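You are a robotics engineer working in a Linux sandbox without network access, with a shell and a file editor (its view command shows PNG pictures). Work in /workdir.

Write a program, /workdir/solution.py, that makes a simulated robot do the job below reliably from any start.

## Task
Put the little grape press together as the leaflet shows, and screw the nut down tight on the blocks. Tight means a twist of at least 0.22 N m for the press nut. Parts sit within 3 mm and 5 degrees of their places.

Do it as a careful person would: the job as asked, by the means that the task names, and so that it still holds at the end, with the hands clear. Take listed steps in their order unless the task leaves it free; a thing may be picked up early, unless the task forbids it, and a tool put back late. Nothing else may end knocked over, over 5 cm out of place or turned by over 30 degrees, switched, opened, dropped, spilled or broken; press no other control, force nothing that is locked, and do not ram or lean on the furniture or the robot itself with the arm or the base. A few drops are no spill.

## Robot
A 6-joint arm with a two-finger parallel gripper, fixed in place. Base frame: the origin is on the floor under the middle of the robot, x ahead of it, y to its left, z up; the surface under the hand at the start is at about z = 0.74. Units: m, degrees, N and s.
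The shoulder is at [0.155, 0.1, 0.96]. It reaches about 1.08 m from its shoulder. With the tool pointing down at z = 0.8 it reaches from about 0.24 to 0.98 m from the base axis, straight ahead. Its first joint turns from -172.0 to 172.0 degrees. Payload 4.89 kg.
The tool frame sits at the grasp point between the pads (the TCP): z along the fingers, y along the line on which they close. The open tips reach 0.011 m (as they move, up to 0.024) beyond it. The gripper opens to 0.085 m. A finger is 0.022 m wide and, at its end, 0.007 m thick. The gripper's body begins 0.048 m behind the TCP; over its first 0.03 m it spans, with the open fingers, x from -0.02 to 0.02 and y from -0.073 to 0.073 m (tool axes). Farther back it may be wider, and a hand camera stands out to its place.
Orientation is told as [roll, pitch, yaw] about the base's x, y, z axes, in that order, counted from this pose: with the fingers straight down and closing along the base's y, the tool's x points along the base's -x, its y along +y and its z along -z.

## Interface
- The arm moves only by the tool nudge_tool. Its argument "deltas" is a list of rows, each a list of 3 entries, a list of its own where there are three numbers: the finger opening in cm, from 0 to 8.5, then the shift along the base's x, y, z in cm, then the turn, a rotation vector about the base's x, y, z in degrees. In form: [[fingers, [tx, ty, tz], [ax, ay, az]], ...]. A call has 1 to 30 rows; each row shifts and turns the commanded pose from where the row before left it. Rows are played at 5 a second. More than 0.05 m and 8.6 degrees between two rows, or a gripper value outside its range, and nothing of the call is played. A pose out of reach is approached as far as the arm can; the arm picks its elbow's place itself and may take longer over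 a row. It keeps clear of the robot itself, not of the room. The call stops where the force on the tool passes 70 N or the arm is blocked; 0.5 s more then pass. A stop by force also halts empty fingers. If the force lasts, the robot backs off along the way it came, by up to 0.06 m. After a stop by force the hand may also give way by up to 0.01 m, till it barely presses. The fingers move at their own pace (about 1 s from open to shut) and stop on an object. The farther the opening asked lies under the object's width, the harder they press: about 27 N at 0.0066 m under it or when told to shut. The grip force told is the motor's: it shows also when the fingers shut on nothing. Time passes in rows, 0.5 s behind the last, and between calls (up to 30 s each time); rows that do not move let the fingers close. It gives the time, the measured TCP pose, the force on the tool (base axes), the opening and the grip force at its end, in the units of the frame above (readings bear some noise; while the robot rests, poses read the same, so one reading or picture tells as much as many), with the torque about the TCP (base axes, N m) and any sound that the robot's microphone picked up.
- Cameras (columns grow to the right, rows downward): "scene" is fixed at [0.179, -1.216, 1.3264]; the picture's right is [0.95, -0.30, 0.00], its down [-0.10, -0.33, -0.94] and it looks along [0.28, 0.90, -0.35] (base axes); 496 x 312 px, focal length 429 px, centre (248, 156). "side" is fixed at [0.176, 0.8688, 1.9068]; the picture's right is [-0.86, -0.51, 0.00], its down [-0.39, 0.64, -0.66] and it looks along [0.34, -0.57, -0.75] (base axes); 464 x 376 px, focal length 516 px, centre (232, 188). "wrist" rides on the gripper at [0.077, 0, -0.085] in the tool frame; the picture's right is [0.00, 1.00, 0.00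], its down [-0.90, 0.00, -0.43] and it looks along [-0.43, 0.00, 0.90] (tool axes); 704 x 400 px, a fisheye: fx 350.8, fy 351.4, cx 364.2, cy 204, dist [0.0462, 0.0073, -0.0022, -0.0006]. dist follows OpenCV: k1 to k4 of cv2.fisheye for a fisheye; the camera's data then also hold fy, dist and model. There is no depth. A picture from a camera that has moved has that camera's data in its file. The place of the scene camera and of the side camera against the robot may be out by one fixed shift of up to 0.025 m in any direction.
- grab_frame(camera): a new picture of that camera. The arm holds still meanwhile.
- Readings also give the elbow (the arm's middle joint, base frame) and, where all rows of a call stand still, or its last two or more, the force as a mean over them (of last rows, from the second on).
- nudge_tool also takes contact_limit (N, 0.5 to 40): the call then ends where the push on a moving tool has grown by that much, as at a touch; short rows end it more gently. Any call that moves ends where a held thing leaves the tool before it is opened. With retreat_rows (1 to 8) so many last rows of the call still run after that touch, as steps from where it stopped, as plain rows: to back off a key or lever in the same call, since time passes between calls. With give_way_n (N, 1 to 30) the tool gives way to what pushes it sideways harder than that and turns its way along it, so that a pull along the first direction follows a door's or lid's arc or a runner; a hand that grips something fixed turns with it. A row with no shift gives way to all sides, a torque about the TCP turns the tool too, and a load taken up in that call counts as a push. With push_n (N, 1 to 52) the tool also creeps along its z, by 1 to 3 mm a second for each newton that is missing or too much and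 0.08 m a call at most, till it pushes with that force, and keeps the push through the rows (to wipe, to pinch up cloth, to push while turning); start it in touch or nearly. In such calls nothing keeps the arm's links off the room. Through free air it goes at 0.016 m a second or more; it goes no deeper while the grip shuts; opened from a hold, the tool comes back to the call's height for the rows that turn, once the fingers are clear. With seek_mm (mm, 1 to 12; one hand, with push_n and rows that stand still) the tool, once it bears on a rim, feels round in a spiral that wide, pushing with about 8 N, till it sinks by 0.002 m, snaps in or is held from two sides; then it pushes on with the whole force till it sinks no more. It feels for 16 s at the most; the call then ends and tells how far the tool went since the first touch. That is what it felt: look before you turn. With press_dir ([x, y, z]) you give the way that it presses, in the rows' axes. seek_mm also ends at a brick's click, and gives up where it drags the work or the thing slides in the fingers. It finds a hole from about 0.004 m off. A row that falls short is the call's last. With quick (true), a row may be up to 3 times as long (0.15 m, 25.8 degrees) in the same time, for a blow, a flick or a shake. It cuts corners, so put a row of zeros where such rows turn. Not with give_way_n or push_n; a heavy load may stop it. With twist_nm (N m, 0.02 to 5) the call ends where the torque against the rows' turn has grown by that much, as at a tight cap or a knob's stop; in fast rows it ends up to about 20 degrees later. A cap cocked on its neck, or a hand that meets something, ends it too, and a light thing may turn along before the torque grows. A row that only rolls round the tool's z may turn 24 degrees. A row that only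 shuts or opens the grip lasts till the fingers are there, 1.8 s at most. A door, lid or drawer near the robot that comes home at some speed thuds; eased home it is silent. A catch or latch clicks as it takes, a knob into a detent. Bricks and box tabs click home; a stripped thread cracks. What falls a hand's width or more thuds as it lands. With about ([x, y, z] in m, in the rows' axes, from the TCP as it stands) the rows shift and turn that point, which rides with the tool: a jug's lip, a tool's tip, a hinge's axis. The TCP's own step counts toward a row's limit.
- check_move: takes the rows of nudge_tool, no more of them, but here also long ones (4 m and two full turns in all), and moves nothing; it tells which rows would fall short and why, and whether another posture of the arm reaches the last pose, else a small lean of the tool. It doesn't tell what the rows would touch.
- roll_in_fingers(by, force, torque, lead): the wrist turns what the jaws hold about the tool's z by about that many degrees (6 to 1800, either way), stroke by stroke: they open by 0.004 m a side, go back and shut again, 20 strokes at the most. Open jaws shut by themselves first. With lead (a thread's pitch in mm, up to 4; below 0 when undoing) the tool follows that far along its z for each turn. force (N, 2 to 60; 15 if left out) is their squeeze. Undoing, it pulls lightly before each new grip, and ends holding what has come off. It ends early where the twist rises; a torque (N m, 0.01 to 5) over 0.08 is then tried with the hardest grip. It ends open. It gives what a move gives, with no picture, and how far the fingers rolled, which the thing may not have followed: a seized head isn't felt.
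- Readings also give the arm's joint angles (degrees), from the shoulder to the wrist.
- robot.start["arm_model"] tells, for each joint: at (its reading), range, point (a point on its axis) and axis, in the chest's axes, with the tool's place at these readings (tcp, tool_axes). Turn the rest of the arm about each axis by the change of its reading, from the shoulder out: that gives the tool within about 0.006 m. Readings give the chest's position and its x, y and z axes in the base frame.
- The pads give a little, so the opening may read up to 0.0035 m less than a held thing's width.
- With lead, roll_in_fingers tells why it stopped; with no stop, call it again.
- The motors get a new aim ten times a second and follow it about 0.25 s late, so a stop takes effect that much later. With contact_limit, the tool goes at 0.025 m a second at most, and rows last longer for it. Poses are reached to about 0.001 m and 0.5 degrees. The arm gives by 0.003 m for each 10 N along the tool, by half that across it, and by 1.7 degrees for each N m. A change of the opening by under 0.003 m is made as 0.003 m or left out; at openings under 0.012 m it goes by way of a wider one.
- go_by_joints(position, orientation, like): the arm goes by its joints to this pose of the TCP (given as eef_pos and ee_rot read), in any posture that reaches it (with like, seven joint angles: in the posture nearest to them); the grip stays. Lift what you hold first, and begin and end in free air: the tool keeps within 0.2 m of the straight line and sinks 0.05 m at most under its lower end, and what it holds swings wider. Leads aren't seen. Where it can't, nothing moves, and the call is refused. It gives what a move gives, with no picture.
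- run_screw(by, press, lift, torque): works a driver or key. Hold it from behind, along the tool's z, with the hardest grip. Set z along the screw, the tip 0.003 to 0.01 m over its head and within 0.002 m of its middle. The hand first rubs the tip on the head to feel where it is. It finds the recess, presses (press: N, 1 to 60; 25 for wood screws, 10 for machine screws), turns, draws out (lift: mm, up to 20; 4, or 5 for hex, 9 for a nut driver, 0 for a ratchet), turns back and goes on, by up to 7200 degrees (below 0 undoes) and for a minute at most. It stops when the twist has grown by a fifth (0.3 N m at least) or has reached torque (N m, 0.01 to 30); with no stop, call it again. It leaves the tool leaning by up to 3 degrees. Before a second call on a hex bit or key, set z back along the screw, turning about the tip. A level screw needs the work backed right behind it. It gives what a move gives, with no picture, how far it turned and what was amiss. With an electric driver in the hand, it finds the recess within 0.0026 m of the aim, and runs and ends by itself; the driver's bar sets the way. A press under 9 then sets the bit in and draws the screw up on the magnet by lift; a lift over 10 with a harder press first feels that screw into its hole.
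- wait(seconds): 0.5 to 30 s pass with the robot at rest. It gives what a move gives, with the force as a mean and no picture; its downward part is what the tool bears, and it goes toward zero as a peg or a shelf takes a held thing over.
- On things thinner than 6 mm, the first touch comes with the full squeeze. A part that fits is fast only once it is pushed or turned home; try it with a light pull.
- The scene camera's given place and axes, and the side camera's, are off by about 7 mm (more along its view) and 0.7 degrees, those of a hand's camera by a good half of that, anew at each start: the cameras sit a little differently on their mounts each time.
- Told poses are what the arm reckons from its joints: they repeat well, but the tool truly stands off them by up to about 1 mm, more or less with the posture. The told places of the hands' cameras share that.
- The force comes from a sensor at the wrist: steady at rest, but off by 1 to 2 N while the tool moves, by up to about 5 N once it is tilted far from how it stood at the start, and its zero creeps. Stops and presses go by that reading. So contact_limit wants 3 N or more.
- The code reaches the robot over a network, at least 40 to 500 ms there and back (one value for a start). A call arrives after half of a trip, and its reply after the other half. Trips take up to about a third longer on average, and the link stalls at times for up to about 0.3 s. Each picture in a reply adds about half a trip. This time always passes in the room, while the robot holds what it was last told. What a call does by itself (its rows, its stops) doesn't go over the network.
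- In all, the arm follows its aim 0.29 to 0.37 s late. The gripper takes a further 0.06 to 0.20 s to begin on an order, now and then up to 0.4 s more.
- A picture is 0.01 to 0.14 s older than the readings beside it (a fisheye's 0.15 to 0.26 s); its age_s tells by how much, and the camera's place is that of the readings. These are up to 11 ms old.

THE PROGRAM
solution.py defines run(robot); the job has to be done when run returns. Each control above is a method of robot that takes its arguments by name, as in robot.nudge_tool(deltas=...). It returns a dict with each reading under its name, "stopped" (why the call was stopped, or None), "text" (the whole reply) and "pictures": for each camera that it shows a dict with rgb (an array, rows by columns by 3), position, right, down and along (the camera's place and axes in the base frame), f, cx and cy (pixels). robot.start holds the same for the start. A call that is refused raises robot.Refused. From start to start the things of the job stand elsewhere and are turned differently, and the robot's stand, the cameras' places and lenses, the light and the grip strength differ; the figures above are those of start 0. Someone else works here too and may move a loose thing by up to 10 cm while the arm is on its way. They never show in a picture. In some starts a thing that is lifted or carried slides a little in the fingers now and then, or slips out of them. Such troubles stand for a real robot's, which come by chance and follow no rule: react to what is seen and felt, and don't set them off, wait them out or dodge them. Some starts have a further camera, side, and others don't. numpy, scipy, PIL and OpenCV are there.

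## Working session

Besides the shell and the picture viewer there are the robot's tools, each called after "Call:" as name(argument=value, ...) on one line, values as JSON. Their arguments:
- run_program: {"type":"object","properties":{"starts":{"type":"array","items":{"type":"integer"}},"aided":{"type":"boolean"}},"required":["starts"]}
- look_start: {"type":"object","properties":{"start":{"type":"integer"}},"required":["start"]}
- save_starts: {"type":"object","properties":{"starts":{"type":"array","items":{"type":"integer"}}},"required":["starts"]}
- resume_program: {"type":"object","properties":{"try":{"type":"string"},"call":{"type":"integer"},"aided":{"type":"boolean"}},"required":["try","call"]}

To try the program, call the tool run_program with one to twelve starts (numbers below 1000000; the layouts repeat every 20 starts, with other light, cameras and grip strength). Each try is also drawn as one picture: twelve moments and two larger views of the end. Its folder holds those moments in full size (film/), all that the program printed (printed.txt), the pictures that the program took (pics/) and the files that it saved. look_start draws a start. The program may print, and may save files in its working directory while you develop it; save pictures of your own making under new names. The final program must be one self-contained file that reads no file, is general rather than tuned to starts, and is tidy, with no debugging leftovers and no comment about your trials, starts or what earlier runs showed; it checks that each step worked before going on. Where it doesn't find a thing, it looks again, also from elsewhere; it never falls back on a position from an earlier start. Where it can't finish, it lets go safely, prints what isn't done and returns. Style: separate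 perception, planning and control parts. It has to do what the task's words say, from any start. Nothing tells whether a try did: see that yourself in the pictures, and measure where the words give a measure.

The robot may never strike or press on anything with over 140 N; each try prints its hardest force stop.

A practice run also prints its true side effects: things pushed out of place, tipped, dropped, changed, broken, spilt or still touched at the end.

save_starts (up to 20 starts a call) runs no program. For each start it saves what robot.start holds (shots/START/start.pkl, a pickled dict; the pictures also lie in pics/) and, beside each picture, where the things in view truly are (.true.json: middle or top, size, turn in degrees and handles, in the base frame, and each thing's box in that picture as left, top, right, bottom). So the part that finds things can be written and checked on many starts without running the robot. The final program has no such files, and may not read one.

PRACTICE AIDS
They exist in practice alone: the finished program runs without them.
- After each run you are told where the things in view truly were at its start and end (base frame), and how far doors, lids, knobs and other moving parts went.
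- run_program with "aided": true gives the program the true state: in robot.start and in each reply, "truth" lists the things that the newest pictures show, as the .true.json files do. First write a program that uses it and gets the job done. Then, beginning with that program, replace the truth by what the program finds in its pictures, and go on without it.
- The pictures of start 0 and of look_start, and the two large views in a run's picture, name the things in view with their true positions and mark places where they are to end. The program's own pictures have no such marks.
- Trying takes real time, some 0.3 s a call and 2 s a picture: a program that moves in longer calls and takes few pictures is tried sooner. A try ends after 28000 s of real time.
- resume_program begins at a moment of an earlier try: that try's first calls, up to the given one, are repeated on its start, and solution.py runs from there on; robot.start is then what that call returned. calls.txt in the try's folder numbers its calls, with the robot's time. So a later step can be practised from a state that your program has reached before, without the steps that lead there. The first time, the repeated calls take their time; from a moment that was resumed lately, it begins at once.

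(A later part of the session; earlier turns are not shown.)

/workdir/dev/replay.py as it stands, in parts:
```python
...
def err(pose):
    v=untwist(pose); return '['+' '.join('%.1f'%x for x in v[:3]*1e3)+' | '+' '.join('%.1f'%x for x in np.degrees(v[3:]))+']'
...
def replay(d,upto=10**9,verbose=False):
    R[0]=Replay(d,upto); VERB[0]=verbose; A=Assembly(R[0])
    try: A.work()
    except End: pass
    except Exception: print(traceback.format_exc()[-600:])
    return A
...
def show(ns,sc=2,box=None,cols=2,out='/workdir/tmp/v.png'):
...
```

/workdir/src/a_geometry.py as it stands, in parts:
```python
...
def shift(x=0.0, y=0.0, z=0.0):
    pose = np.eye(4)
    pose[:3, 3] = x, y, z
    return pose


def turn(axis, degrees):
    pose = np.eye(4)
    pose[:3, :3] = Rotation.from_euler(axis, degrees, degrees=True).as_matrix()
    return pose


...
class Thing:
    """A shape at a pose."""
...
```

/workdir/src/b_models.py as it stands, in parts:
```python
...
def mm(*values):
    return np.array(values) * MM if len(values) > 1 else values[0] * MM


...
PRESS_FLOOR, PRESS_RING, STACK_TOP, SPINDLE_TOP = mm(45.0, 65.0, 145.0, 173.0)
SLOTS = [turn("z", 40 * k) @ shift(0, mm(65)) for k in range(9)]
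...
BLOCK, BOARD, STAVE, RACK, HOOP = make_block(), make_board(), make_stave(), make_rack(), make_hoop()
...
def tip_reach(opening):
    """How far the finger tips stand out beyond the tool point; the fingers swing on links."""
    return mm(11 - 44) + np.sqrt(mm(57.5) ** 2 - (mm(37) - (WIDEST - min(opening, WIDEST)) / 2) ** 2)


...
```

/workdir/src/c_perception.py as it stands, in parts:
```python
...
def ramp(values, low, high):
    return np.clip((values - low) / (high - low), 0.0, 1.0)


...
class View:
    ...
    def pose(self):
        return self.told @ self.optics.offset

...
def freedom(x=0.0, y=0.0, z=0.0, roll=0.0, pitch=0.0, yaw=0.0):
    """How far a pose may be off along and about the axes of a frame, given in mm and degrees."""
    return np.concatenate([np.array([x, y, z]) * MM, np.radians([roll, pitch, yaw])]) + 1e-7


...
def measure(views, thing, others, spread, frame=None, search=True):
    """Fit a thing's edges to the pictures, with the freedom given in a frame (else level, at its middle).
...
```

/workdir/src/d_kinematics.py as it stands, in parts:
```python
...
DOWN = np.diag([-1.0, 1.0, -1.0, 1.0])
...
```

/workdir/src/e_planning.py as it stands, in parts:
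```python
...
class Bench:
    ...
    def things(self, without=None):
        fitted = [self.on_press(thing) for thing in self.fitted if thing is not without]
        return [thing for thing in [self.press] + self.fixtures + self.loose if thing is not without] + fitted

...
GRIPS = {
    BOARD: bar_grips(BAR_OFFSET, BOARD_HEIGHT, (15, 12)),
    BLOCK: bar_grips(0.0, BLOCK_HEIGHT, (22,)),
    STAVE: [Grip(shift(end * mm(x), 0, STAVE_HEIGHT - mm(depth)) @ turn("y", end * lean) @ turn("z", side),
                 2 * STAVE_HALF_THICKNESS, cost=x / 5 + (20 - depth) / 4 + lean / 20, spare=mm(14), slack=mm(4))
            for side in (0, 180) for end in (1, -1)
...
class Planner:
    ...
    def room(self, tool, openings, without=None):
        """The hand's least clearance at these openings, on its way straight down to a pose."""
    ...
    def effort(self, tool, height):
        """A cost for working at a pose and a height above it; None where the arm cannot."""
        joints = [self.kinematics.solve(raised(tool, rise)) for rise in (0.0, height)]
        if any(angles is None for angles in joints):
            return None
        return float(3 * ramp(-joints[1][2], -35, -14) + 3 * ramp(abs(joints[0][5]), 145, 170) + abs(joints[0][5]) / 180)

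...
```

```bash
cd /workdir && cat src/d_kinematics.py src/e_planning.py
```

```text
# ======================================================================================
# Planning
# ======================================================================================

DOWN = np.diag([-1.0, 1.0, -1.0, 1.0])


def tool_pose(reading):
    pose = shift(*reading["eef_pos"])
    pose[:3, :3] = Rotation.from_euler("xyz", reading["ee_rot"], degrees=True).as_matrix()
    return pose @ DOWN


def lean_and_heading(tool):
    """A tool's orientation as a turn about the vertical followed by a lean (a rotation vector)."""
    axis = np.cross((0, 0, -1.0), tool[:3, 2])
    lean = unit(axis) * np.arctan2(np.linalg.norm(axis), -tool[2, 2])
    return lean, yaw_of(twist([0, 0, 0, *-lean]) @ tool @ DOWN)


class Kinematics:
    """The arm's joints, in the elbow-up posture that it starts in."""

    # Narrower than the joints' ranges, so that the arm keeps clear of itself and of its stand.
    LIMITS = np.array([(-109, 125), (-40, 100), (14, 152), (20, 220), (20, 160), (-170, 170)])

    def __init__(self, start):
        model = start["arm_model"]
        used = [k for k, axis in enumerate(model["axis"]) if np.any(axis)]
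        chest = shift(*start["chest position"])
        chest[:3, :3] = np.array(start["chest axes"]).T
        self.start = np.array(model["at"])[used]
        self.points = apply(chest, np.array(model["point"])[used])
        self.axes = unit(np.array(model["axis"])[used] @ chest[:3, :3].T)
        self.cross = np.array([np.cross(np.eye(3), axis) for axis in self.axes])
        self.home = tool_pose(start)
        self.base = self.points[0, :2]

    def polar(self, point):
        x, y = point[:2] - self.base
        return float(np.hypot(x, y)), float(np.degrees(np.arctan2(y, x)))

    def around(self, radius, azimuth, z):
        return apply(upright(*self.base, z, azimuth), (radius, 0, 0))

    def forward(self, angles):
        """The tool pose at these angles, and how it changes with each of them."""
        change = np.radians(angles - self.start)[:, None, None]
        turns = np.eye(3) + np.sin(change) * self.cross + (1 - np.cos(change)) * self.cross @ self.cross
        links = np.tile(np.eye(4), (6, 1, 1))
        links[:, :3, :3], links[:, :3, 3] = turns, self.points - np.einsum("kij,kj->ki", turns, self.points)
        chain = np.array(list(itertools.accumulate(links, np.matmul)))
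        tool = chain[-1] @ self.home
        axes = np.einsum("kij,kj->ki", chain[:, :3, :3], self.axes)
        points = np.einsum("kij,kj->ki", chain[:, :3, :3], self.points) + chain[:, :3, 3]
        return tool, np.hstack([np.cross(axes, tool[:3, 3] - points), axes]).T

    def solve(self, goal):
        """The joint angles for a tool pose, or None where it is not well within reach."""
        swing = wrap(self.polar(goal[:3, 3])[1] - self.polar(self.home[:3, 3])[1])
        roll = swing - lean_and_heading(goal)[1] + lean_and_heading(self.home)[1]
        angles = self.start + (swing, 0, 0, 0, 0, roll)
        for _ in range(25):
            tool, jacobian = self.forward(angles)
            error = np.concatenate([goal[:3, 3] - tool[:3, 3], untwist(goal @ inverse(tool))[3:]])
            if np.abs(error).max() < 1e-3:
                angles[[0, 5]] = wrap(angles[[0, 5]])
                within = (self.LIMITS[:, 0] <= angles) & (angles <= self.LIMITS[:, 1])
                return angles if within.all() else None
            step = np.degrees(np.linalg.solve(jacobian.T @ jacobian + 1e-5 * np.eye(6), jacobian.T @ error))
            angles = angles + step / max(1.0, np.abs(step).max() / 25.0)
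            angles[2] = max(angles[2], 4.0)
        return None

    def between(self, start, goal, fractions):
        """Tool poses on the straight way between two, rolling the way that the wrist can."""
        (lean, heading), (goal_lean, goal_heading) = lean_and_heading(start), lean_and_heading(goal)
        ends = [self.polar(pose[:3, 3])[1] + self.start[0] - self.polar(self.home[:3, 3])[1] for pose in (start, goal)]
        expected = ends[1] - ends[0] - wrap(ends[1] - goal_heading) + wrap(ends[0] - heading)
        swing = expected + wrap(goal_heading - heading - expected)
        return [shift(*(start[:3, 3] + t * (goal[:3, 3] - start[:3, 3])))
                @ twist([0, 0, 0, *(lean + t * (goal_lean - lean))]) @ turn("z", heading + t * swing) @ DOWN
                for t in fractions]


def looking_at(point, distance, heading, slant):
    """The tool pose that aims the camera at a point, along a heading and slanted from the vertical."""
    camera = upright(*point, heading) @ turn("y", -slant) @ DOWN @ turn("z", 90) @ shift(0, 0, -distance)
    return camera @ inverse(CAMERA_ON_TOOL)


def raised(pose, height):
    return shift(0, 0, height) @ pose


class Bench:
    """What is known of the things on the table. Fitted parts are kept in the press's frame."""

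    def __init__(self):
        self.press = None
        self.fixtures, self.loose, self.fitted = [], [], []

    @property
    def level(self):
        return self.press.pose[2, 3]

    def on_press(self, thing):
        return Thing(thing.shape, self.press.pose @ thing.pose)

    def things(self, without=None):
        fitted = [self.on_press(thing) for thing in self.fitted if thing is not without]
        return [thing for thing in [self.press] + self.fixtures + self.loose if thing is not without] + fitted

    def clearance(self, points, without=None):
        """How far points keep from the table and from all things but one, up to 4 cm."""
        least = min(0.04, points[:, 2].min() - self.level)
        for thing in self.things(without):
            near = points[np.linalg.norm(points - thing.middle, axis=1) < thing.shape.ball[1] + least]
            if len(near):
                least = min(least, thing.distance(near).min())
        return least


@functools.lru_cache(maxsize=None)
def hand_skin(millimetres, coarse=False):
    """Points over the hand at an opening, closest together on the fingers."""
    return np.vstack([solid.skin(mm(12 if coarse else 3 if solid.high[2] > -0.02 else 7))
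                      for solid in make_hand(millimetres).solids])


class Grip:
    """A way to hold a part: where the finger tips are in its frame, and how wide it is there."""

    def __init__(self, tips, width, cost=0.0, spare=mm(24), slack=mm(6)):
        self.tool = tips @ DOWN @ shift(0, 0, -tip_reach(width))
        self.width, self.cost = width, cost
        self.approach, self.release = min(width + spare, WIDEST), width + slack


def bar_grips(y, top, depths):
    """Towards one end and leaning out, so that the hand keeps away from the spindle."""
    return [Grip(shift(end * mm(x), y, top - mm(depth)) @ turn("y", end * lean) @ turn("z", side),
                 2 * BAR_HALF_WIDTH, cost=(x + lean) / 30 + (depths[0] - depth) / 4 + ((side == 0) != (end > 0)))
            for end in (1, -1) for side in (0, 180) for depth in depths
            for x, lean in ((20, 15), (20, 25), (26, 15), (20, 35))]


GRIPS = {
    BOARD: bar_grips(BAR_OFFSET, BOARD_HEIGHT, (15, 12)),
    BLOCK: bar_grips(0.0, BLOCK_HEIGHT, (22,)),
    STAVE: [Grip(shift(end * mm(x), 0, STAVE_HEIGHT - mm(depth)) @ turn("y", end * lean) @ turn("z", side),
                 2 * STAVE_HALF_THICKNESS, cost=x / 5 + (20 - depth) / 4 + lean / 20, spare=mm(14), slack=mm(4))
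            for side in (0, 180) for end in (1, -1)
            for x, depth, lean in ((1, 20, 0), (6, 20, 0), (11, 20, 0), (14, 20, 0), (11, 14, 0), (14, 14, 0), (13,10,0),(11, 12, 15),(9,10,20))],
    HOOP: [Grip(turn("z", angle) @ shift(0, (HOOP_INNER + HOOP_OUTER) / 2, HOOP_BAND + mm(1.5)) @ turn("z", side),
                HOOP_OUTER - HOOP_INNER) for angle in range(0, 360, 30) for side in (0, 180)],
    NUT: [Grip(shift(0, 0, mm(13)) @ turn("z", side), 2 * NUT_HUB) for side in (0, 180)],
}

# Turns about the vertical after which a part looks the same, or serves as well.
SAME = {BOARD: (0,), BLOCK: (0, 180), STAVE: (0, 180), HOOP: range(0, 360, 30), NUT: range(0, 180, 30)}


class Planner:
    """Chooses grips and routes that the arm reaches and that touch nothing."""

    def __init__(self, kinematics, bench):
        self.kinematics, self.bench = kinematics, bench

    def room(self, tool, openings, without=None):
        """The hand's least clearance at these openings, on its way straight down to a pose."""
        least = self.bench.clearance(apply(tool, hand_skin(round(openings[0] / MM))), without)
        points = apply(tool, hand_skin(round(openings[-1] / MM)))
        for height in mm(0, 12, 30, 55, 85):
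            if least > 0:
                least = min(least, self.bench.clearance(points + (0, 0, height), without))
        return least

    def effort(self, tool, height):
        """A cost for working at a pose and a height above it; None where the arm cannot."""
        joints = [self.kinematics.solve(raised(tool, rise)) for rise in (0.0, height)]
        if any(angles is None for angles in joints):
            return None
        return float(3 * ramp(-joints[1][2], -35, -14) + 3 * ramp(abs(joints[0][5]), 145, 170) + abs(joints[0][5]) / 180)

    def pick_cost(self, part, grip):
        tool = part.pose @ grip.tool
        effort = self.effort(tool, HOVER)
        room = 0.0 if effort is None else self.room(tool, (grip.width, grip.approach), part)
        return effort + 4 * ramp(-room, mm(-9), mm(-2)) if room > mm(2) else None

    def place_cost(self, goal, grip):
        tool = goal @ grip.tool
        effort = self.effort(tool, mm(110))
        room = 0.0 if effort is None else self.room(tool, (grip.width, grip.release))
        return effort + 4 * ramp(-room, mm(-4), mm(-0.8)) if room > mm(0.8) else None

    def transfer(self, part, goals):
        """The best grip on a part, and the goal to take it to: (cost, grip, goal), or None."""
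        best = None
        for grip in sorted(GRIPS[part.shape], key=lambda grip: grip.cost):
            picking = None if best and grip.cost >= best[0] else self.pick_cost(part, grip)
            for goal in goals if picking is not None else ():
                swing = gap(part.pose, goal)[1] / 180
                if not best or grip.cost + picking + swing < best[0]:
                    placing = self.place_cost(goal, grip)
                    if placing is not None and (not best or grip.cost + picking + swing + placing < best[0]):
                        best = grip.cost + picking + swing + placing, grip, goal
        return best

    def _aloft(self, pose, height):
        """The pose lifted to a height, and drawn towards the base as far as reach demands."""
        radius, azimuth = self.kinematics.polar(pose[:3, 3])
        for inward in np.arange(0.0, 0.25, 0.015):
            lifted = pose.copy()
            lifted[:3, 3] = self.kinematics.around(radius - inward, azimuth, max(height, pose[2, 3]))
            if self.kinematics.solve(lifted) is not None:
                return lifted
        return lifted

    def _round_base(self, start, goal):
        """Way points that keep a long swing away from the base."""
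        (radius, azimuth), (goal_radius, goal_azimuth) = (self.kinematics.polar(pose[:3, 3]) for pose in (start, goal))
        count = int(abs(goal_azimuth - azimuth) // 50) + 1
        fractions = np.arange(1, count) / count
        poses = self.kinematics.between(start, goal, fractions)
        for pose, t in zip(poses, fractions):
            pose[:3, 3] = self.kinematics.around(radius + t * (goal_radius - radius),
                                                 azimuth + t * (goal_azimuth - azimuth), pose[2, 3])
        return poses

    def route(self, start, goal, opening, held=None):
        """Way points up, across and down, no higher than is needed to pass over everything."""
        points = hand_skin(round(opening / MM), True)
        if held:
            points = np.vstack([points, apply(held.pose, held.shape.skin(mm(8)))])
        lowest = min(start[2, 3], goal[2, 3])
        for height in np.arange(lowest, max(lowest, self.bench.level + 0.45) + 0.01, 0.025):
            ends = self._aloft(start, height), self._aloft(goal, height)
            way = [ends[0], *self._round_base(*ends), ends[1]]
            passed = (pose for first, second in itertools.pairwise(way) for pose in self.kinematics.between(
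                first, second, np.linspace(0, 1, 2 + int(gap(first, second)[0] / 0.025 + gap(first, second)[1] / 15))))
            if all(self.bench.clearance(apply(pose, points)) > mm(18) for pose in passed):
                break
        return [pose for before, pose in itertools.pairwise([start, *way, goal]) if gap(before, pose) > (1e-4, 0)
                or gap(before, pose)[1] > 0.1]


HOVER = mm(70)
```

```bash
cd /workdir && cat src/f_arm.py src/g_task.py dev/t_log.py dev/build.py dev/replay.py
```

```text
# ======================================================================================
# Control
# ======================================================================================

class Trouble(Exception):
    """A step did not work."""


class Arm:
    """Sends the tool through poses, and keeps track of the pose that was last commanded."""

    def __init__(self, robot):
        self.robot, self.reading = robot, robot.start
        self.kinematics = Kinematics(robot.start)
        self.optics = Optics()
        self.aim, self.asked_opening = self.tool, WIDEST

    @property
    def tool(self):
        return tool_pose(self.reading)

    @property
    def opening(self):
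        return self.reading["gripper_width"]

    def _nudge(self, poses, **options):
        rows, before = [], self.aim
        for pose in poses:
            rows.append([100 * float(self.asked_opening), (100 * (pose[:3, 3] - before[:3, 3])).tolist(),
                         np.degrees(untwist(pose @ inverse(before))[3:]).tolist()])
            before = pose
        self.reading = self.robot.nudge_tool(deltas=rows, **options)
        distance, angle = gap(before, self.tool)
        arrived = not self.reading["stopped"] and distance < mm(3) and angle < 1.5
        self.aim = before @ twist(0.25 * untwist(inverse(before) @ self.tool)) if arrived else self.tool
        return arrived

    def follow(self, poses, **options):
        """Play the poses as rows; tells whether the tool came to the last one."""
        return all(self._nudge(poses[first:first + 30], **options) for first in range(0, len(poses), 30))

    def rows(self, start, goal, pace=mm(40)):
        """A straight move that begins and ends softly, at most a pace a row."""
        probe = self.kinematics.between(start, goal, np.linspace(0, 1, 9))
        angle = sum(gap(*pair)[1] for pair in itertools.pairwise(probe))
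        count = int(np.ceil(1.4 * max(gap(start, goal)[0] / pace, angle / 8.0, 0.5)))
        even = np.arange(1, count + 1) / count
        return self.kinematics.between(start, goal, even - 0.35 * np.sin(2 * np.pi * even) / (2 * np.pi))

    def move(self, *goals, pace=mm(40), settle=0, **options):
        poses = [self.aim]
        for goal in goals:
            poses += self.rows(poses[-1], goal, pace)
        return self.follow(poses[1:] + [poses[-1]] * settle, **options)

    def set_fingers(self, opening):
        self.asked_opening = min(opening, WIDEST)
        self.follow([self.aim])

    def look(self):
        return View(self.robot.grab_frame(camera="wrist")["pictures"]["wrist"], self.optics, self.opening)


TABLE_GUESS = 0.74


class Assembly:
    """Carries out the leaflet's steps."""

    def __init__(self, robot):
        self.robot, self.arm, self.bench = robot, Arm(robot), Bench()
        self.kinematics = self.arm.kinematics
        self.planner = Planner(self.kinematics, self.bench)
        self.held = None

    # ---- Getting about and looking ----

    def travel(self, goal):
        way = self.planner.route(self.arm.aim, goal, max(self.arm.opening, self.arm.asked_opening), self.held)
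        return self.arm.move(*way, settle=1)

    def fly(self, goal):
        """Go to a pose by way of a height that clears anything that may stand on the table."""
        ends = [self.planner._aloft(pose, TABLE_GUESS + 0.36) for pose in (self.arm.aim, goal)]
        return self.arm.move(ends[0], *self.planner._round_base(*ends), ends[1], goal, settle=1)

    def sweep(self, stops):
        views = []
        for radius, azimuth in stops:
            pose = upright(*self.kinematics.around(radius, azimuth, TABLE_GUESS + 0.41), azimuth) @ turn("y", 10) @ DOWN
            if self.kinematics.solve(pose) is not None and self.fly(pose):
                views.append(self.arm.look())
        return views

    def survey(self):
        scene = View(self.robot.start["pictures"]["scene"], Optics())
        spot = reddest_spot(scene, self.kinematics.base, TABLE_GUESS + 0.05)
        spot[2] = TABLE_GUESS
        azimuth = self.kinematics.polar(spot)[1]
        self.fly(looking_at(spot, 0.48, azimuth, 10))
        first = self.arm.look()
        learn_grey([first], spot)
        press = self.bench.press = find_press(first, spot)
        centre = press.pose[:3, 3]
        azimuth = self.kinematics.polar(centre)[1]
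        views = self.sweep([(0.48, azimuth + a) for a in range(-48, 41, 22)] + [(0.72, azimuth + a) for a in range(38, -51, -17)])
        learn_grey(views, centre)
        leaflet = find_leaflet(views, centre, azimuth)
        self.bench.fixtures = [leaflet] if leaflet else []
        close = []
        for distance, heading, slant in ((0.3, 0, 0), (0.33, 0, 45), (0.32, -80, 25), (0.32, 80, 25), (0.32, 150, 25)):
            pose = looking_at(centre + (0, 0, PRESS_RING), distance, azimuth + heading, slant)
            if self.kinematics.solve(pose) is not None and self.bench.clearance(apply(pose, hand_skin(85, True))) > 0.02:
                if self.travel(pose):
                    close.append(self.arm.look())
        press, support = calibrate(close, press)
        self.bench.press = press
        note("calibrated", support, press.pose[:3, 3], yaw_of(press.pose), untwist(self.arm.optics.offset))
        views += close
        for wanted in ([FULL_RACK], [HOOP], [NUT], [BLOCK] * 4 + [BOARD] * 2):
            known = self.bench.things()
            matches = [match for shape in dict.fromkeys(wanted) for match in find_outlines(
                views, Thing(shape, shift(0, 0, self.bench.level)), centre, 0.72, 2 * len(wanted) + 3, known)]
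            self.bench.loose += pick_distinct(matches, wanted, known)
        rack = self.bench.loose.pop(0)
        rack, support = measure(best_views(views, rack.middle, 0.1, 3), rack, [], freedom(4, 4, 0.5, yaw=4))
        note("rack", support, rack.pose[:3, 3], yaw_of(rack.pose), [thing.shape.name for thing in self.bench.loose])
        self.bench.fixtures.append(Thing(RACK, rack.pose))
        self.bench.loose += [Thing(STAVE, rack.pose @ place) for place in RACK_PLACES]

    # ---- Picking up ----

    def pick(self, part, grip):
        arm = self.arm
        arm.asked_opening = grip.approach
        self.travel(raised(part.pose @ grip.tool, HOVER))
        view, others = arm.look(), self.bench.things(part)
        seen, support = measure([view], part, others, freedom(3, 3, 0.5, yaw=0 if part.shape is HOOP else 4))
        note("pick", part.shape.name, support, colour_agreement(view, seen, others), err(inverse(part.pose) @ seen.pose))
        part.pose = seen.pose
        tool = part.pose @ grip.tool
        arm.move(raised(tool, mm(28)), pace=mm(25))
        arm.move(tool, pace=mm(6), contact_limit=10)
        note("  down", err(inverse(tool) @ arm.tool), arm.reading["stopped"])
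        arm.set_fingers(0.0)
        self.bench.loose.remove(part)
        self.held = Thing(part.shape, inverse(grip.tool))
        note("  shut", arm.opening, arm.reading["grasp_force"], arm.reading["wrist_force"])
        arm.move(raised(arm.aim, mm(25)), pace=mm(10))

    # ---- Putting in place ----

    def sight(self, grip):
        """Measure the press and the held part in one picture."""
        view = self.arm.look()
        tips = view.tool @ shift(0, 0, tip_reach(grip.width))
        part = Thing(self.held.shape, view.tool @ self.held.pose)
        part, hold = measure([view], part, self.bench.things(), freedom(2, 0.7, 1, 0.5 if part.shape is not HOOP else 3, 2, 0.5), tips)
        self.held = Thing(part.shape, inverse(view.tool) @ part.pose)
        press, support = measure([view], self.bench.press, self.bench.things(self.bench.press) + [part], freedom(1, 1, 0.7, yaw=0.7))
        note("  sight", hold, err(self.held.pose @ grip.tool), support, err(inverse(self.bench.press.pose) @ press.pose))
        self.bench.press = press
        return view

    def place(self, grip, place, entry, aside=0.0):
        arm, bench = self.arm, self.bench

        def tool_at(height, out=0.0):
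            return bench.press.pose @ place @ shift(0, out, height) @ inverse(self.held.pose)

        self.travel(tool_at(entry + mm(25), aside))
        self.sight(grip)
        arm.move(tool_at(entry + mm(5)), pace=mm(10), settle=1)
        view = self.sight(grip)
        note("  above", err(inverse(bench.press.pose @ place) @ view.tool @ self.held.pose))
        arm.move(tool_at(mm(-2)), pace=mm(2), contact_limit=5)
        note("  touch", err(inverse(bench.press.pose @ place) @ arm.tool @ self.held.pose), arm.reading["stopped"], arm.reading["wrist_force"])
        if (inverse(bench.press.pose @ place) @ arm.tool @ self.held.pose)[2, 3] > mm(2):
            arm.follow([arm.aim] * 3, push_n=10, seek_mm=3, press_dir=[0, 0, -1])
            note("  seek", err(inverse(bench.press.pose @ place) @ arm.tool @ self.held.pose), arm.reading["stopped"], arm.reading["wrist_force"], arm.reading["text"].splitlines()[-1])
        view = self.sight(grip)
        note("  seated", err(inverse(bench.press.pose @ place) @ view.tool @ self.held.pose))
        arm.set_fingers(grip.release)
        bench.fitted.append(Thing(self.held.shape, place))
        self.held = None
        arm.move(raised(arm.aim, mm(30)), pace=mm(12))

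    def fit(self, shape, places, entry, aside=0.0):
        places = list(places)
        while places:
            goals = {id(goal): (goal, k) for k, place in enumerate(places[:2 if shape is not STAVE else 1]) for angle in SAME[shape]
                     for goal in [self.bench.press.pose @ place @ turn("z", angle)]}
            parts = sorted((part for part in self.bench.loose if part.shape is shape), key=lambda part: self.kinematics.polar(part.middle)[0])
            for part in parts:
                plan = self.planner.transfer(part, [goal for goal, _ in goals.values()])
                if plan:
                    break
            cost, grip, goal = plan
            places.pop(goals[id(goal)][1])
            note("plan", shape.name, cost, err(grip.tool @ shift(0, 0, tip_reach(grip.width)) @ DOWN))
            place = inverse(self.bench.press.pose) @ goal
            self.pick(part, grip)
            self.place(grip, place, entry, aside)

    def work(self):
        self.survey()
        self.fit(BOARD, [upright(0, 0, PRESS_FLOOR, yaw) for yaw in (0, 180)], mm(20), mm(6))
        self.fit(BLOCK, [upright(x, 0, mm(75), 90) for x in (-BAR_OFFSET, BAR_OFFSET)], mm(6))
        self.fit(BLOCK, [upright(0, y, mm(107)) for y in (-BAR_OFFSET, BAR_OFFSET)], mm(6))
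        self.fit(STAVE, [slot @ shift(0, 0, PRESS_FLOOR) for slot in SLOTS], mm(20))
        self.fit(HOOP, [shift(0, 0, STACK_TOP - HOOP_BAND)], HOOP_BAND)


def run(robot):
    Assembly(robot).work()
import pickle, time, traceback
def err(pose):
    v=untwist(pose); return '['+' '.join('%.1f'%x for x in v[:3]*1e3)+' | '+' '.join('%.1f'%x for x in np.degrees(v[3:]))+']'
_LOG=[]; _CALLS=[]
def note(*a):
    f=lambda x: '%.4g'%x if isinstance(x,(float,np.floating)) else str(np.round(x,4).tolist()) if isinstance(x,np.ndarray) else str(x)
    _LOG.append('%3d '%len(_CALLS)+' '.join(map(f,a)))
class Recorder:
    def __init__(s,r): s._r=r; s.start=r.start; s.Refused=getattr(r,'Refused',Exception)
    def __getattr__(s,name):
        def call(**kw):
            rep=getattr(s._r,name)(**kw); keep=dict(rep)
            keep['pictures']={k:dict(p,rgb=cv2.imencode('.png',np.asarray(p['rgb']))[1]) for k,p in (rep.get('pictures') or {}).items()}
            _CALLS.append((name,kw,keep))
            if rep.get('stopped') and 'contact_limit' not in kw or 'sound' in rep.get('text',''): note('!!',name,rep.get('stopped'),[l for l in rep['text'].splitlines() if 'sound' in l])
            return rep
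        return call
_run=run
def run(robot):
    t=time.process_time()
    try: _run(Recorder(robot))
    except Exception: _LOG.append(traceback.format_exc()); print(_LOG[-1][-400:])
    finally:
        note('cpu',time.process_time()-t)
        open('log.txt','w').write('\n'.join(_LOG)+'\n'); pickle.dump((robot.start,_CALLS),open('rec.pkl','wb'))
"""build.py [tail.py ...]: concatenate the sources, and optional development tails, into solution.py"""
import glob,sys
s=''.join(open(f).read() for f in sorted(glob.glob('/workdir/src/[a-z]_*.py')))
for f in sys.argv[1:]: s+='\n\n'+open(f).read()
open('/workdir/solution.py','w').write(s); compile(s,'solution.py','exec'); print(len(s.splitlines()),'lines')
"""replay(run_dir, upto): runs the current sources on a recorded try; returns the Assembly and what was measured"""
exec(open('/workdir/dev/load.py').read())
import traceback
def err(pose):
    v=untwist(pose); return '['+' '.join('%.1f'%x for x in v[:3]*1e3)+' | '+' '.join('%.1f'%x for x in np.degrees(v[3:]))+']'
class End(BaseException): pass
class Replay:
    Refused=RuntimeError
    def __init__(s,d,upto=10**9):
        s.start,s.calls=pickle.load(open(f'/workdir/runs/{d}/rec.pkl','rb')); s.n=0; s.upto=upto
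    def __getattr__(s,name):
        def call(**kw):
            if s.n>=min(s.upto,len(s.calls)) or s.calls[s.n][0]!=name: raise End()
            rep=dict(s.calls[s.n][2]); s.n+=1
            rep['pictures']={k:dict(p,rgb=cv2.imdecode(p['rgb'],1)) for k,p in rep['pictures'].items()}
            return rep
        return call
VERB=[False]; R=[None]; MEAS=[]
def note(*a):
    f=lambda x: '%.4g'%x if isinstance(x,(float,np.floating)) else str(np.round(x,4).tolist()) if isinstance(x,np.ndarray) else str(x)
    if VERB[0] is not False and R[0].n>=VERB[0]: print(R[0].n,*map(f,a))
_measure=measure
def measure(views,thing,others,*a,**k):
    r=_measure(views,thing,others,*a,**k); MEAS.append((R[0].n if R[0] else 0,views,Thing(thing.shape,thing.pose),[Thing(o.shape,o.pose) for o in others],Thing(r[0].shape,r[0].pose),r[1],a,k)); return r
def replay(d,upto=10**9,verbose=False):
    R[0]=Replay(d,upto); VERB[0]=verbose; A=Assembly(R[0])
    try: A.work()
    except End: pass
    except Exception: print(traceback.format_exc()[-600:])
    return A
def picture(d,n,cam='wrist'):
    return cv2.imdecode(pickle.load(open(f'/workdir/runs/{d}/rec.pkl','rb'))[1][n-1][2]['pictures'][cam]['rgb'],1)[:,:,::-1]
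def show(ns,sc=2,box=None,cols=2,out='/workdir/tmp/v.png'):
    ims=[]
    for n in ns:
        im=None
        for m in MEAS:
            if m[0]==n: im=overlay(m[1][0],[m[4]],m[3]+m[1][0].hand,sc,(0,255,0) if im is None else (255,255,0),im)
        if box: im=im[box[1]*sc:box[3]*sc,box[0]*sc:box[2]*sc]
        im=im.copy(); cv2.putText(im,str(n),(5,20),0,.7,(255,0,0),2); ims.append(im)
    cv2.imwrite(out,mont(ims,cols))
```

```bash
cd /workdir && python3 - <<'E'
import re
p='src/e_planning.py'; s=open(p).read()
s=s.replace("((1, 20, 0), (6, 20, 0), (11, 20, 0), (14, 20, 0), (11, 14, 0), (14, 14, 0), (13,10,0),(11, 12, 15),(9,10,20))","((1, 20, 0), (6, 20, 0), (11, 20, 0), (14, 20, 0), (11, 14, 0), (14, 14, 0))")
s=s.replace("return effort + 4 * ramp(-room, mm(-4), mm(-0.8)) if room > mm(0.8) else None","return effort + 4 * ramp(-room, mm(-4), mm(-0.3)) if room > mm(0.3) else None")
open(p,'w').write(s)
p='src/g_task.py'; s=open(p).read()
s=s.replace("""        part = Thing(self.held.shape, view.tool @ self.held.pose)
        part, hold = measure([view], part, self.bench.things(), freedom(2, 0.7, 1, 0.5 if part.shape is not HOOP else 3, 2, 0.5), tips)""","""        part = Thing(self.held.shape, view.tool @ self.held.pose)
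        part, hold = measure([view], part, self.bench.things(), freedom(1.5, 0.15, 1, 0.1, 1.5, 0.2) if part.shape is not HOOP else freedom(2, 0.7, 1, 3, 2, 0.5), tips)""")
open(p,'w').write(s)
E
python3 dev/build.py dev/t_log.py
```

```text
1324 lines
```

Call:
run_program(starts=[3], aided=true)

```text
start 3: the program ran to its end; ended at 321 s after 163 calls; force stops 0; side effects: none; picture: runs/011_start3/film.png
truly, at the start (base frame, m): grape press middle [0.729, 0.006, 0.827], turned 4.0 degrees; half board middle [0.526, -0.214, 0.758], turned -173.0 degrees; half board middle [0.5, -0.43, 0.758], turned -35.0 degrees; notched block middle [0.457, -0.023, 0.759], turned 106.0 degrees; notched block middle [0.485, -0.319, 0.759], turned 18.0 degrees; notched block middle [0.817, -0.26, 0.759], turned -125.0 degrees; notched block middle [0.625, -0.396, 0.759], turned -74.0 degrees; oak stave middle [0.462, 0.286, 0.798], turned -93.0 degrees; oak stave middle [0.46, 0.234, 0.798], turned -93.0 degrees; oak stave middle [0.457, 0.182, 0.798], turned -93.0 degrees; oak stave middle [0.507, 0.284, 0.798], turned -93.0 degrees; oak stave middle [0.505, 0.232, 0.798], turned -93.0 degrees; oak stave middle [0.502, 0.18, 0.798], turned -93.0 degrees; oak stave middle [0.552, 0.281, 0.798], turned -93.0 degrees; oak stave middle [0.549, 0.229, 0.798], turned -93.0 degrees; oak stave middle [0.547, 0.177, 0.798], turned -93.0 degrees
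truly, at the end (base frame, m): grape press middle [0.729, 0.006, 0.827], turned 4.0 degrees; half board middle [0.73, -0.011, 0.803], turned -176.0 degrees; half board middle [0.727, 0.051, 0.803], turned 4.0 degrees; notched block middle [0.701, 0.018, 0.834], turned 93.0 degrees; notched block middle [0.756, 0.022, 0.834], turned 94.0 degrees; notched block middle [0.731, -0.008, 0.866], turned -176.0 degrees; notched block middle [0.727, 0.048, 0.866], turned 3.0 degrees; oak stave middle [0.462, 0.286, 0.798], turned -93.0 degrees; oak stave middle [0.684, 0.067, 0.835], turned -136.0 degrees; oak stave middle [0.725, 0.085, 0.835], turned -176.0 degrees; oak stave middle [0.507, 0.284, 0.798], turned -93.0 degrees; oak stave middle [0.504, 0.232, 0.798], turned -93.0 degrees; oak stave middle [0.664, 0.026, 0.835], turned -96.0 degrees; oak stave middle [0.552, 0.281, 0.798], turned -93.0 degrees; oak stave middle [0.549, 0.229, 0.798], turned -93.0 degrees; oak stave middle [0.547, 0.177, 0.798], turned -93.0 degrees
    Assembly(robot).work()
    ~~~~~~~~~~~~~~~~~~~~^^
  File "solution.py", line 1292, in work
    self.fit(STAVE, [slot @ shift(0, 0, PRESS_FLOOR) for slot in SLOTS], mm(20))
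    ~~~~~~~~^^^^^^^^^^^^^^^^^^^^^^^^^^^^^^^^^^^^^^^^^^^^^^^^^^^^^^^^^^^^^^^^^^^^
  File "solution.py", line 1280, in fit
    cost, grip, goal = plan
    ^^^^^^^^^^^^^^^^
TypeError: cannot unpack non-iterable NoneType object
```

```bash
cd /workdir && tail -42 runs/011_start3/log.txt | cut -c1-200 | head -32; cat > /tmp/t.py <<'E'
exec(open('/workdir/dev/replay.py').read())
A=replay('011_start3')
for k in (3,):
  for ang in (0,180):
    goal=A.bench.press.pose@SLOTS[k]@shift(0,0,PRESS_FLOOR)@turn('z',ang)
    for g in GRIPS[STAVE]:
        tool=goal@g.tool
        print(ang,err(g.tool@shift(0,0,tip_reach(g.width))@DOWN),A.planner.effort(tool,.11),round(A.planner.room(tool,(g.width,g.release))*1e3,1))
E
python3 /tmp/t.py
```

```text
130   above [-0.6 0.1 25.5 | -0.0 0.7 -0.3]
131   touch [-0.4 0.7 0.4 | 0.1 0.4 -0.2] None [-0.5, -0.3, 4.6]
132   sight 0.9016 [-0.2 0.3 0.1 | -0.1 0.7 0.1] 0.9426 [-0.0 0.1 -0.1 | 0.0 0.0 0.0]
132   seated [0.7 0.8 -0.3 | 0.2 0.2 -0.3]
134 plan stave 7.929 [11.0 0.0 86.0 | 0.0 0.0 0.0]
136 pick stave 0.8252 0.5583 [-0.4 0.3 -0.0 | 0.0 0.0 1.3]
138   down [-0.5 -0.1 0.5 | 0.0 0.0 -0.3] None
139   shut 0.0099 32.4 [-0.1, 0.2, 1.2]
142   sight 0.7203 [0.6 -0.2 -0.1 | 0.1 -1.7 -0.2] 0.9151 [-0.2 0.1 0.3 | 0.0 0.0 -0.0]
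144   sight 0.6094 [1.1 -0.1 -0.5 | 0.0 0.4 -0.1] 0.8689 [0.2 -0.2 -0.0 | 0.0 0.0 0.0]
144   above [-3.8 0.5 26.0 | 0.2 2.0 -0.2]
145   touch [-0.9 0.1 0.6 | -0.1 0.2 -0.0] None [-0.7, 0.1, 5.6]
146   sight 0.5476 [1.2 -0.0 -0.5 | -0.0 0.8 -0.1] 0.9046 [-0.3 0.1 -0.1 | 0.0 0.0 0.0]
146   seated [-1.4 0.2 0.6 | -0.1 0.6 -0.2]
148 plan stave 1.407 [-1.0 0.0 80.0 | 0.0 0.0 0.0]
150 pick stave 0.6836 1 [-0.3 0.5 -0.1 | 0.0 0.0 -0.8]
152   down [0.2 0.2 0.5 | -0.2 -0.1 0.2] None
153   shut 0.0099 32.6 [0.1, 0.2, 0.7]
156   sight 0.8028 [-1.1 0.2 0.1 | -0.1 -0.9 0.1] 0.9368 [0.2 0.0 0.0 | 0.0 0.0 0.0]
158   sight 0.7784 [-1.2 0.3 0.4 | -0.1 -1.6 0.1] 0.9606 [-0.0 0.2 0.1 | 0.0 0.0 0.1]
158   above [1.6 -1.2 24.8 | -0.5 -0.9 -0.1]
159   touch [1.0 -0.4 19.1 | -0.1 -0.5 -0.0] stopped in row 9: the force on the tool changed by as much as was asked; the commanded pose now lies on the row's line, as far along as the tool got [0.2, 
160 !! nudge_tool stopped in row 3: it sank and bears again, or is held from two sides; the commanded pose is now the measured one []
160   seek [4.4 0.9 -0.5 | 0.6 -1.1 0.1] stopped in row 3: it sank and bears again, or is held from two sides; the commanded pose is now the measured one [0.0, 0.3, 0.7] stopped in row 3: it sank and 
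161   sight 0.6327 [-1.6 0.4 0.6 | -0.1 -0.5 0.1] 0.9479 [0.2 -0.3 -0.1 | 0.0 0.0 -0.1]
161   seated [3.3 1.0 -0.7 | 0.6 -0.1 0.0]
Traceback (most recent call last):
  File "solution.py", line 1320, in run
    try: _run(Recorder(robot))
         ~~~~^^^^^^^^^^^^^^^^^
  File "solution.py", line 1297, in run
    Assembly(robot).work()
Traceback (most recent call last):
  File "<string>", line 27, in replay
  File "/workdir/src/g_task.py", line 149, in work
    self.fit(STAVE, [slot @ shift(0, 0, PRESS_FLOOR) for slot in SLOTS], mm(20))
    ~~~~~~~~^^^^^^^^^^^^^^^^^^^^^^^^^^^^^^^^^^^^^^^^^^^^^^^^^^^^^^^^^^^^^^^^^^^^
  File "/workdir/src/g_task.py", line 137, in fit
    cost, grip, goal = plan
    ^^^^^^^^^^^^^^^^
TypeError: cannot unpack non-iterable NoneType object

0 [1.0 0.0 80.0 | 0.0 0.0 0.0] 0.7643417766542933 -4.1
0 [6.0 0.0 80.0 | 0.0 0.0 0.0] 0.7625391621651754 -2.1
0 [11.0 0.0 80.0 | 0.0 0.0 0.0] 0.7607165503405683 -1.0
0 [14.0 0.0 80.0 | 0.0 0.0 0.0] 0.7596133119008914 -0.1
0 [11.0 0.0 86.0 | 0.0 0.0 0.0] 0.7607165459833791 -0.8
0 [14.0 0.0 86.0 | 0.0 0.0 0.0] 0.7596133069763931 -0.1
0 [-1.0 0.0 80.0 | 0.0 0.0 0.0] 0.765057262776206 -4.7
0 [-6.0 0.0 80.0 | 0.0 0.0 0.0] 0.7668321791028376 -4.9
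0 [-11.0 0.0 80.0 | 0.0 0.0 0.0] 0.7685875274116136 -4.7
0 [-14.0 0.0 80.0 | 0.0 0.0 0.0] 0.7696314197529874 -4.9
0 [-11.0 0.0 86.0 | 0.0 0.0 0.0] 0.7685875223379697 -4.7
0 [-14.0 0.0 86.0 | 0.0 0.0 0.0] 0.7696314134830836 -4.9
0 [1.0 0.0 80.0 | 0.0 0.0 180.0] 0.2354871688360259 -4.1
0 [6.0 0.0 80.0 | 0.0 0.0 180.0] 0.23728654147041653 -2.1
0 [11.0 0.0 80.0 | 0.0 0.0 180.0] 0.23910586651449725 -1.0
0 [14.0 0.0 80.0 | 0.0 0.0 180.0] 0.24020711131189154 -0.1
0 [11.0 0.0 86.0 | 0.0 0.0 180.0] 0.23910587062559993 -0.8
0 [14.0 0.0 86.0 | 0.0 0.0 180.0] 0.24020711594417496 -0.1
0 [-1.0 0.0 80.0 | 0.0 0.0 180.0] 0.2347729668873795 -4.7
0 [-6.0 0.0 80.0 | 0.0 0.0 180.0] 0.23300122961362066 -4.9
0 [-11.0 0.0 80.0 | 0.0 0.0 180.0] 0.23124901560777605 -4.7
0 [-14.0 0.0 80.0 | 0.0 0.0 180.0] 0.23020698241810528 -4.9
0 [-11.0 0.0 86.0 | 0.0 0.0 180.0] 0.2312490210732719 -4.7
0 [-14.0 0.0 86.0 | 0.0 0.0 180.0] 0.23020698920365198 -4.9
180 [1.0 0.0 80.0 | 0.0 0.0 0.0] 0.2347729668873795 -4.7
180 [6.0 0.0 80.0 | 0.0 0.0 0.0] 0.23300122961362066 -4.9
180 [11.0 0.0 80.0 | 0.0 0.0 0.0] 0.23124901560777605 -4.7
180 [14.0 0.0 80.0 | 0.0 0.0 0.0] 0.23020698241810528 -4.9
180 [11.0 0.0 86.0 | 0.0 0.0 0.0] 0.2312490210732719 -4.7
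180 [14.0 0.0 86.0 | 0.0 0.0 0.0] 0.23020698920365198 -4.9
180 [-1.0 0.0 80.0 | 0.0 0.0 0.0] 0.2354871688360259 -4.1
180 [-6.0 0.0 80.0 | 0.0 0.0 0.0] 0.23728654147041653 -2.1
180 [-11.0 0.0 80.0 | 0.0 0.0 0.0] 0.23910586651449725 -1.0
180 [-14.0 0.0 80.0 | 0.0 0.0 0.0] 0.24020711131189154 -0.1
180 [-11.0 0.0 86.0 | 0.0 0.0 0.0] 0.23910587062559993 -0.8
180 [-14.0 0.0 86.0 | 0.0 0.0 0.0] 0.24020711594417496 -0.1
180 [1.0 0.0 80.0 | 0.0 0.0 180.0] 0.765057262776206 -4.7
180 [6.0 0.0 80.0 | 0.0 0.0 180.0] 0.7668321791028374 -4.9
180 [11.0 0.0 80.0 | 0.0 0.0 180.0] 0.7685875274116136 -4.7
180 [14.0 0.0 80.0 | 0.0 0.0 180.0] 0.7696314197529872 -4.9
180 [11.0 0.0 86.0 | 0.0 0.0 180.0] 0.7685875223379695 -4.7
180 [14.0 0.0 86.0 | 0.0 0.0 180.0] 0.7696314134830835 -4.9
180 [-1.0 0.0 80.0 | 0.0 0.0 180.0] 0.764341776654293 -4.1
180 [-6.0 0.0 80.0 | 0.0 0.0 180.0] 0.7625391621651751 -2.1
180 [-11.0 0.0 80.0 | 0.0 0.0 180.0] 0.7607165503405682 -1.0
180 [-14.0 0.0 80.0 | 0.0 0.0 180.0] 0.7596133119008913 -0.1
180 [-11.0 0.0 86.0 | 0.0 0.0 180.0] 0.760716545983379 -0.8
180 [-14.0 0.0 86.0 | 0.0 0.0 180.0] 0.7596133069763928 -0.1
```

View /workdir/runs/011_start3/film.png

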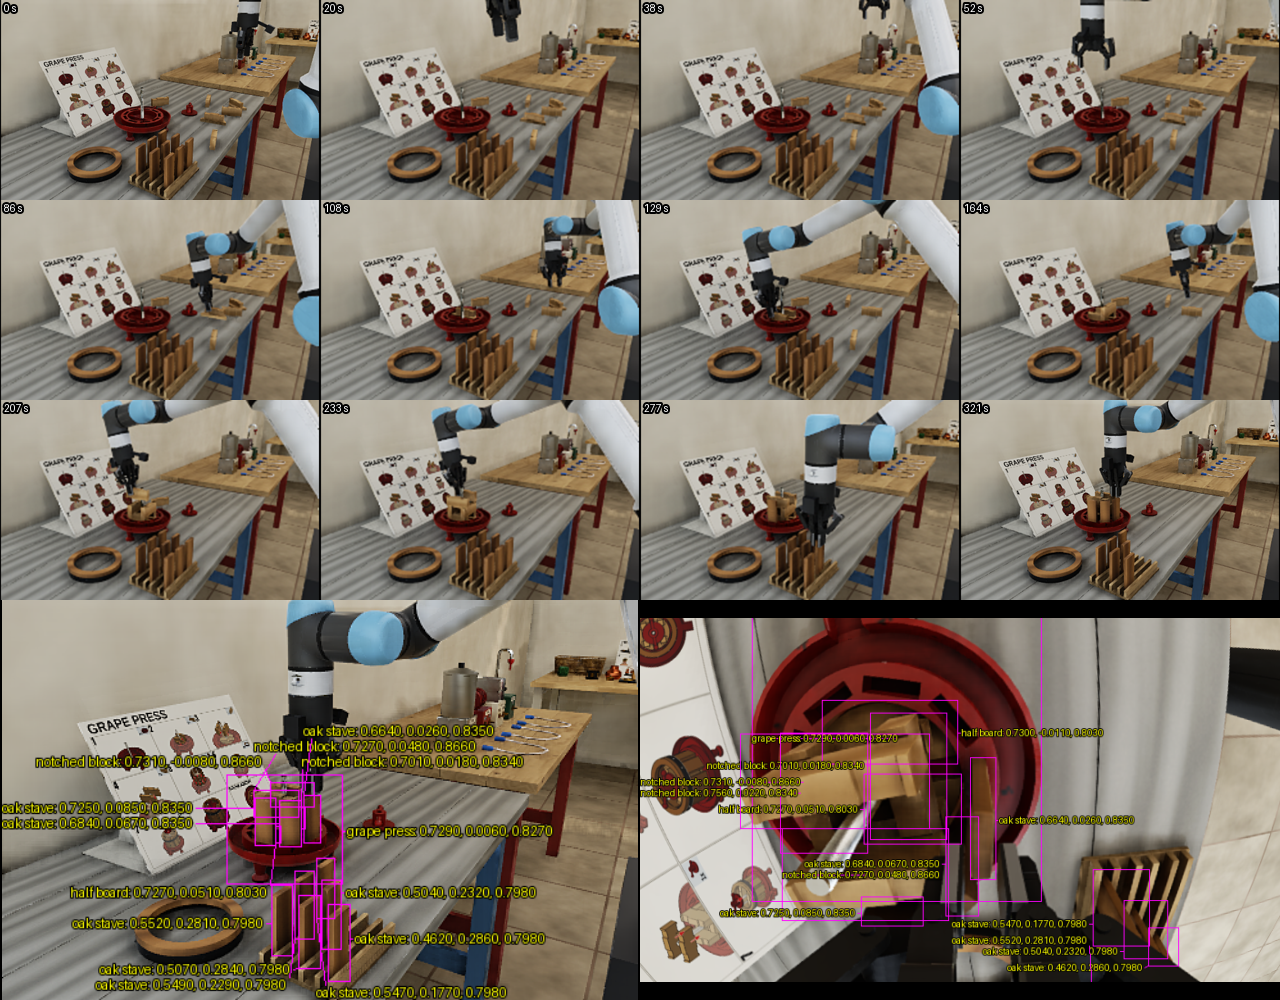

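```bash
cd /workdir && cat > /tmp/t.py <<'E'
exec(open('/workdir/dev/replay.py').read())
A=replay('011_start3')
show([142,144,146,156,158,161],sc=3,box=(290,110,440,300),cols=3)
E
python3 /tmp/t.py >/dev/null
```

```text
(no output)
```

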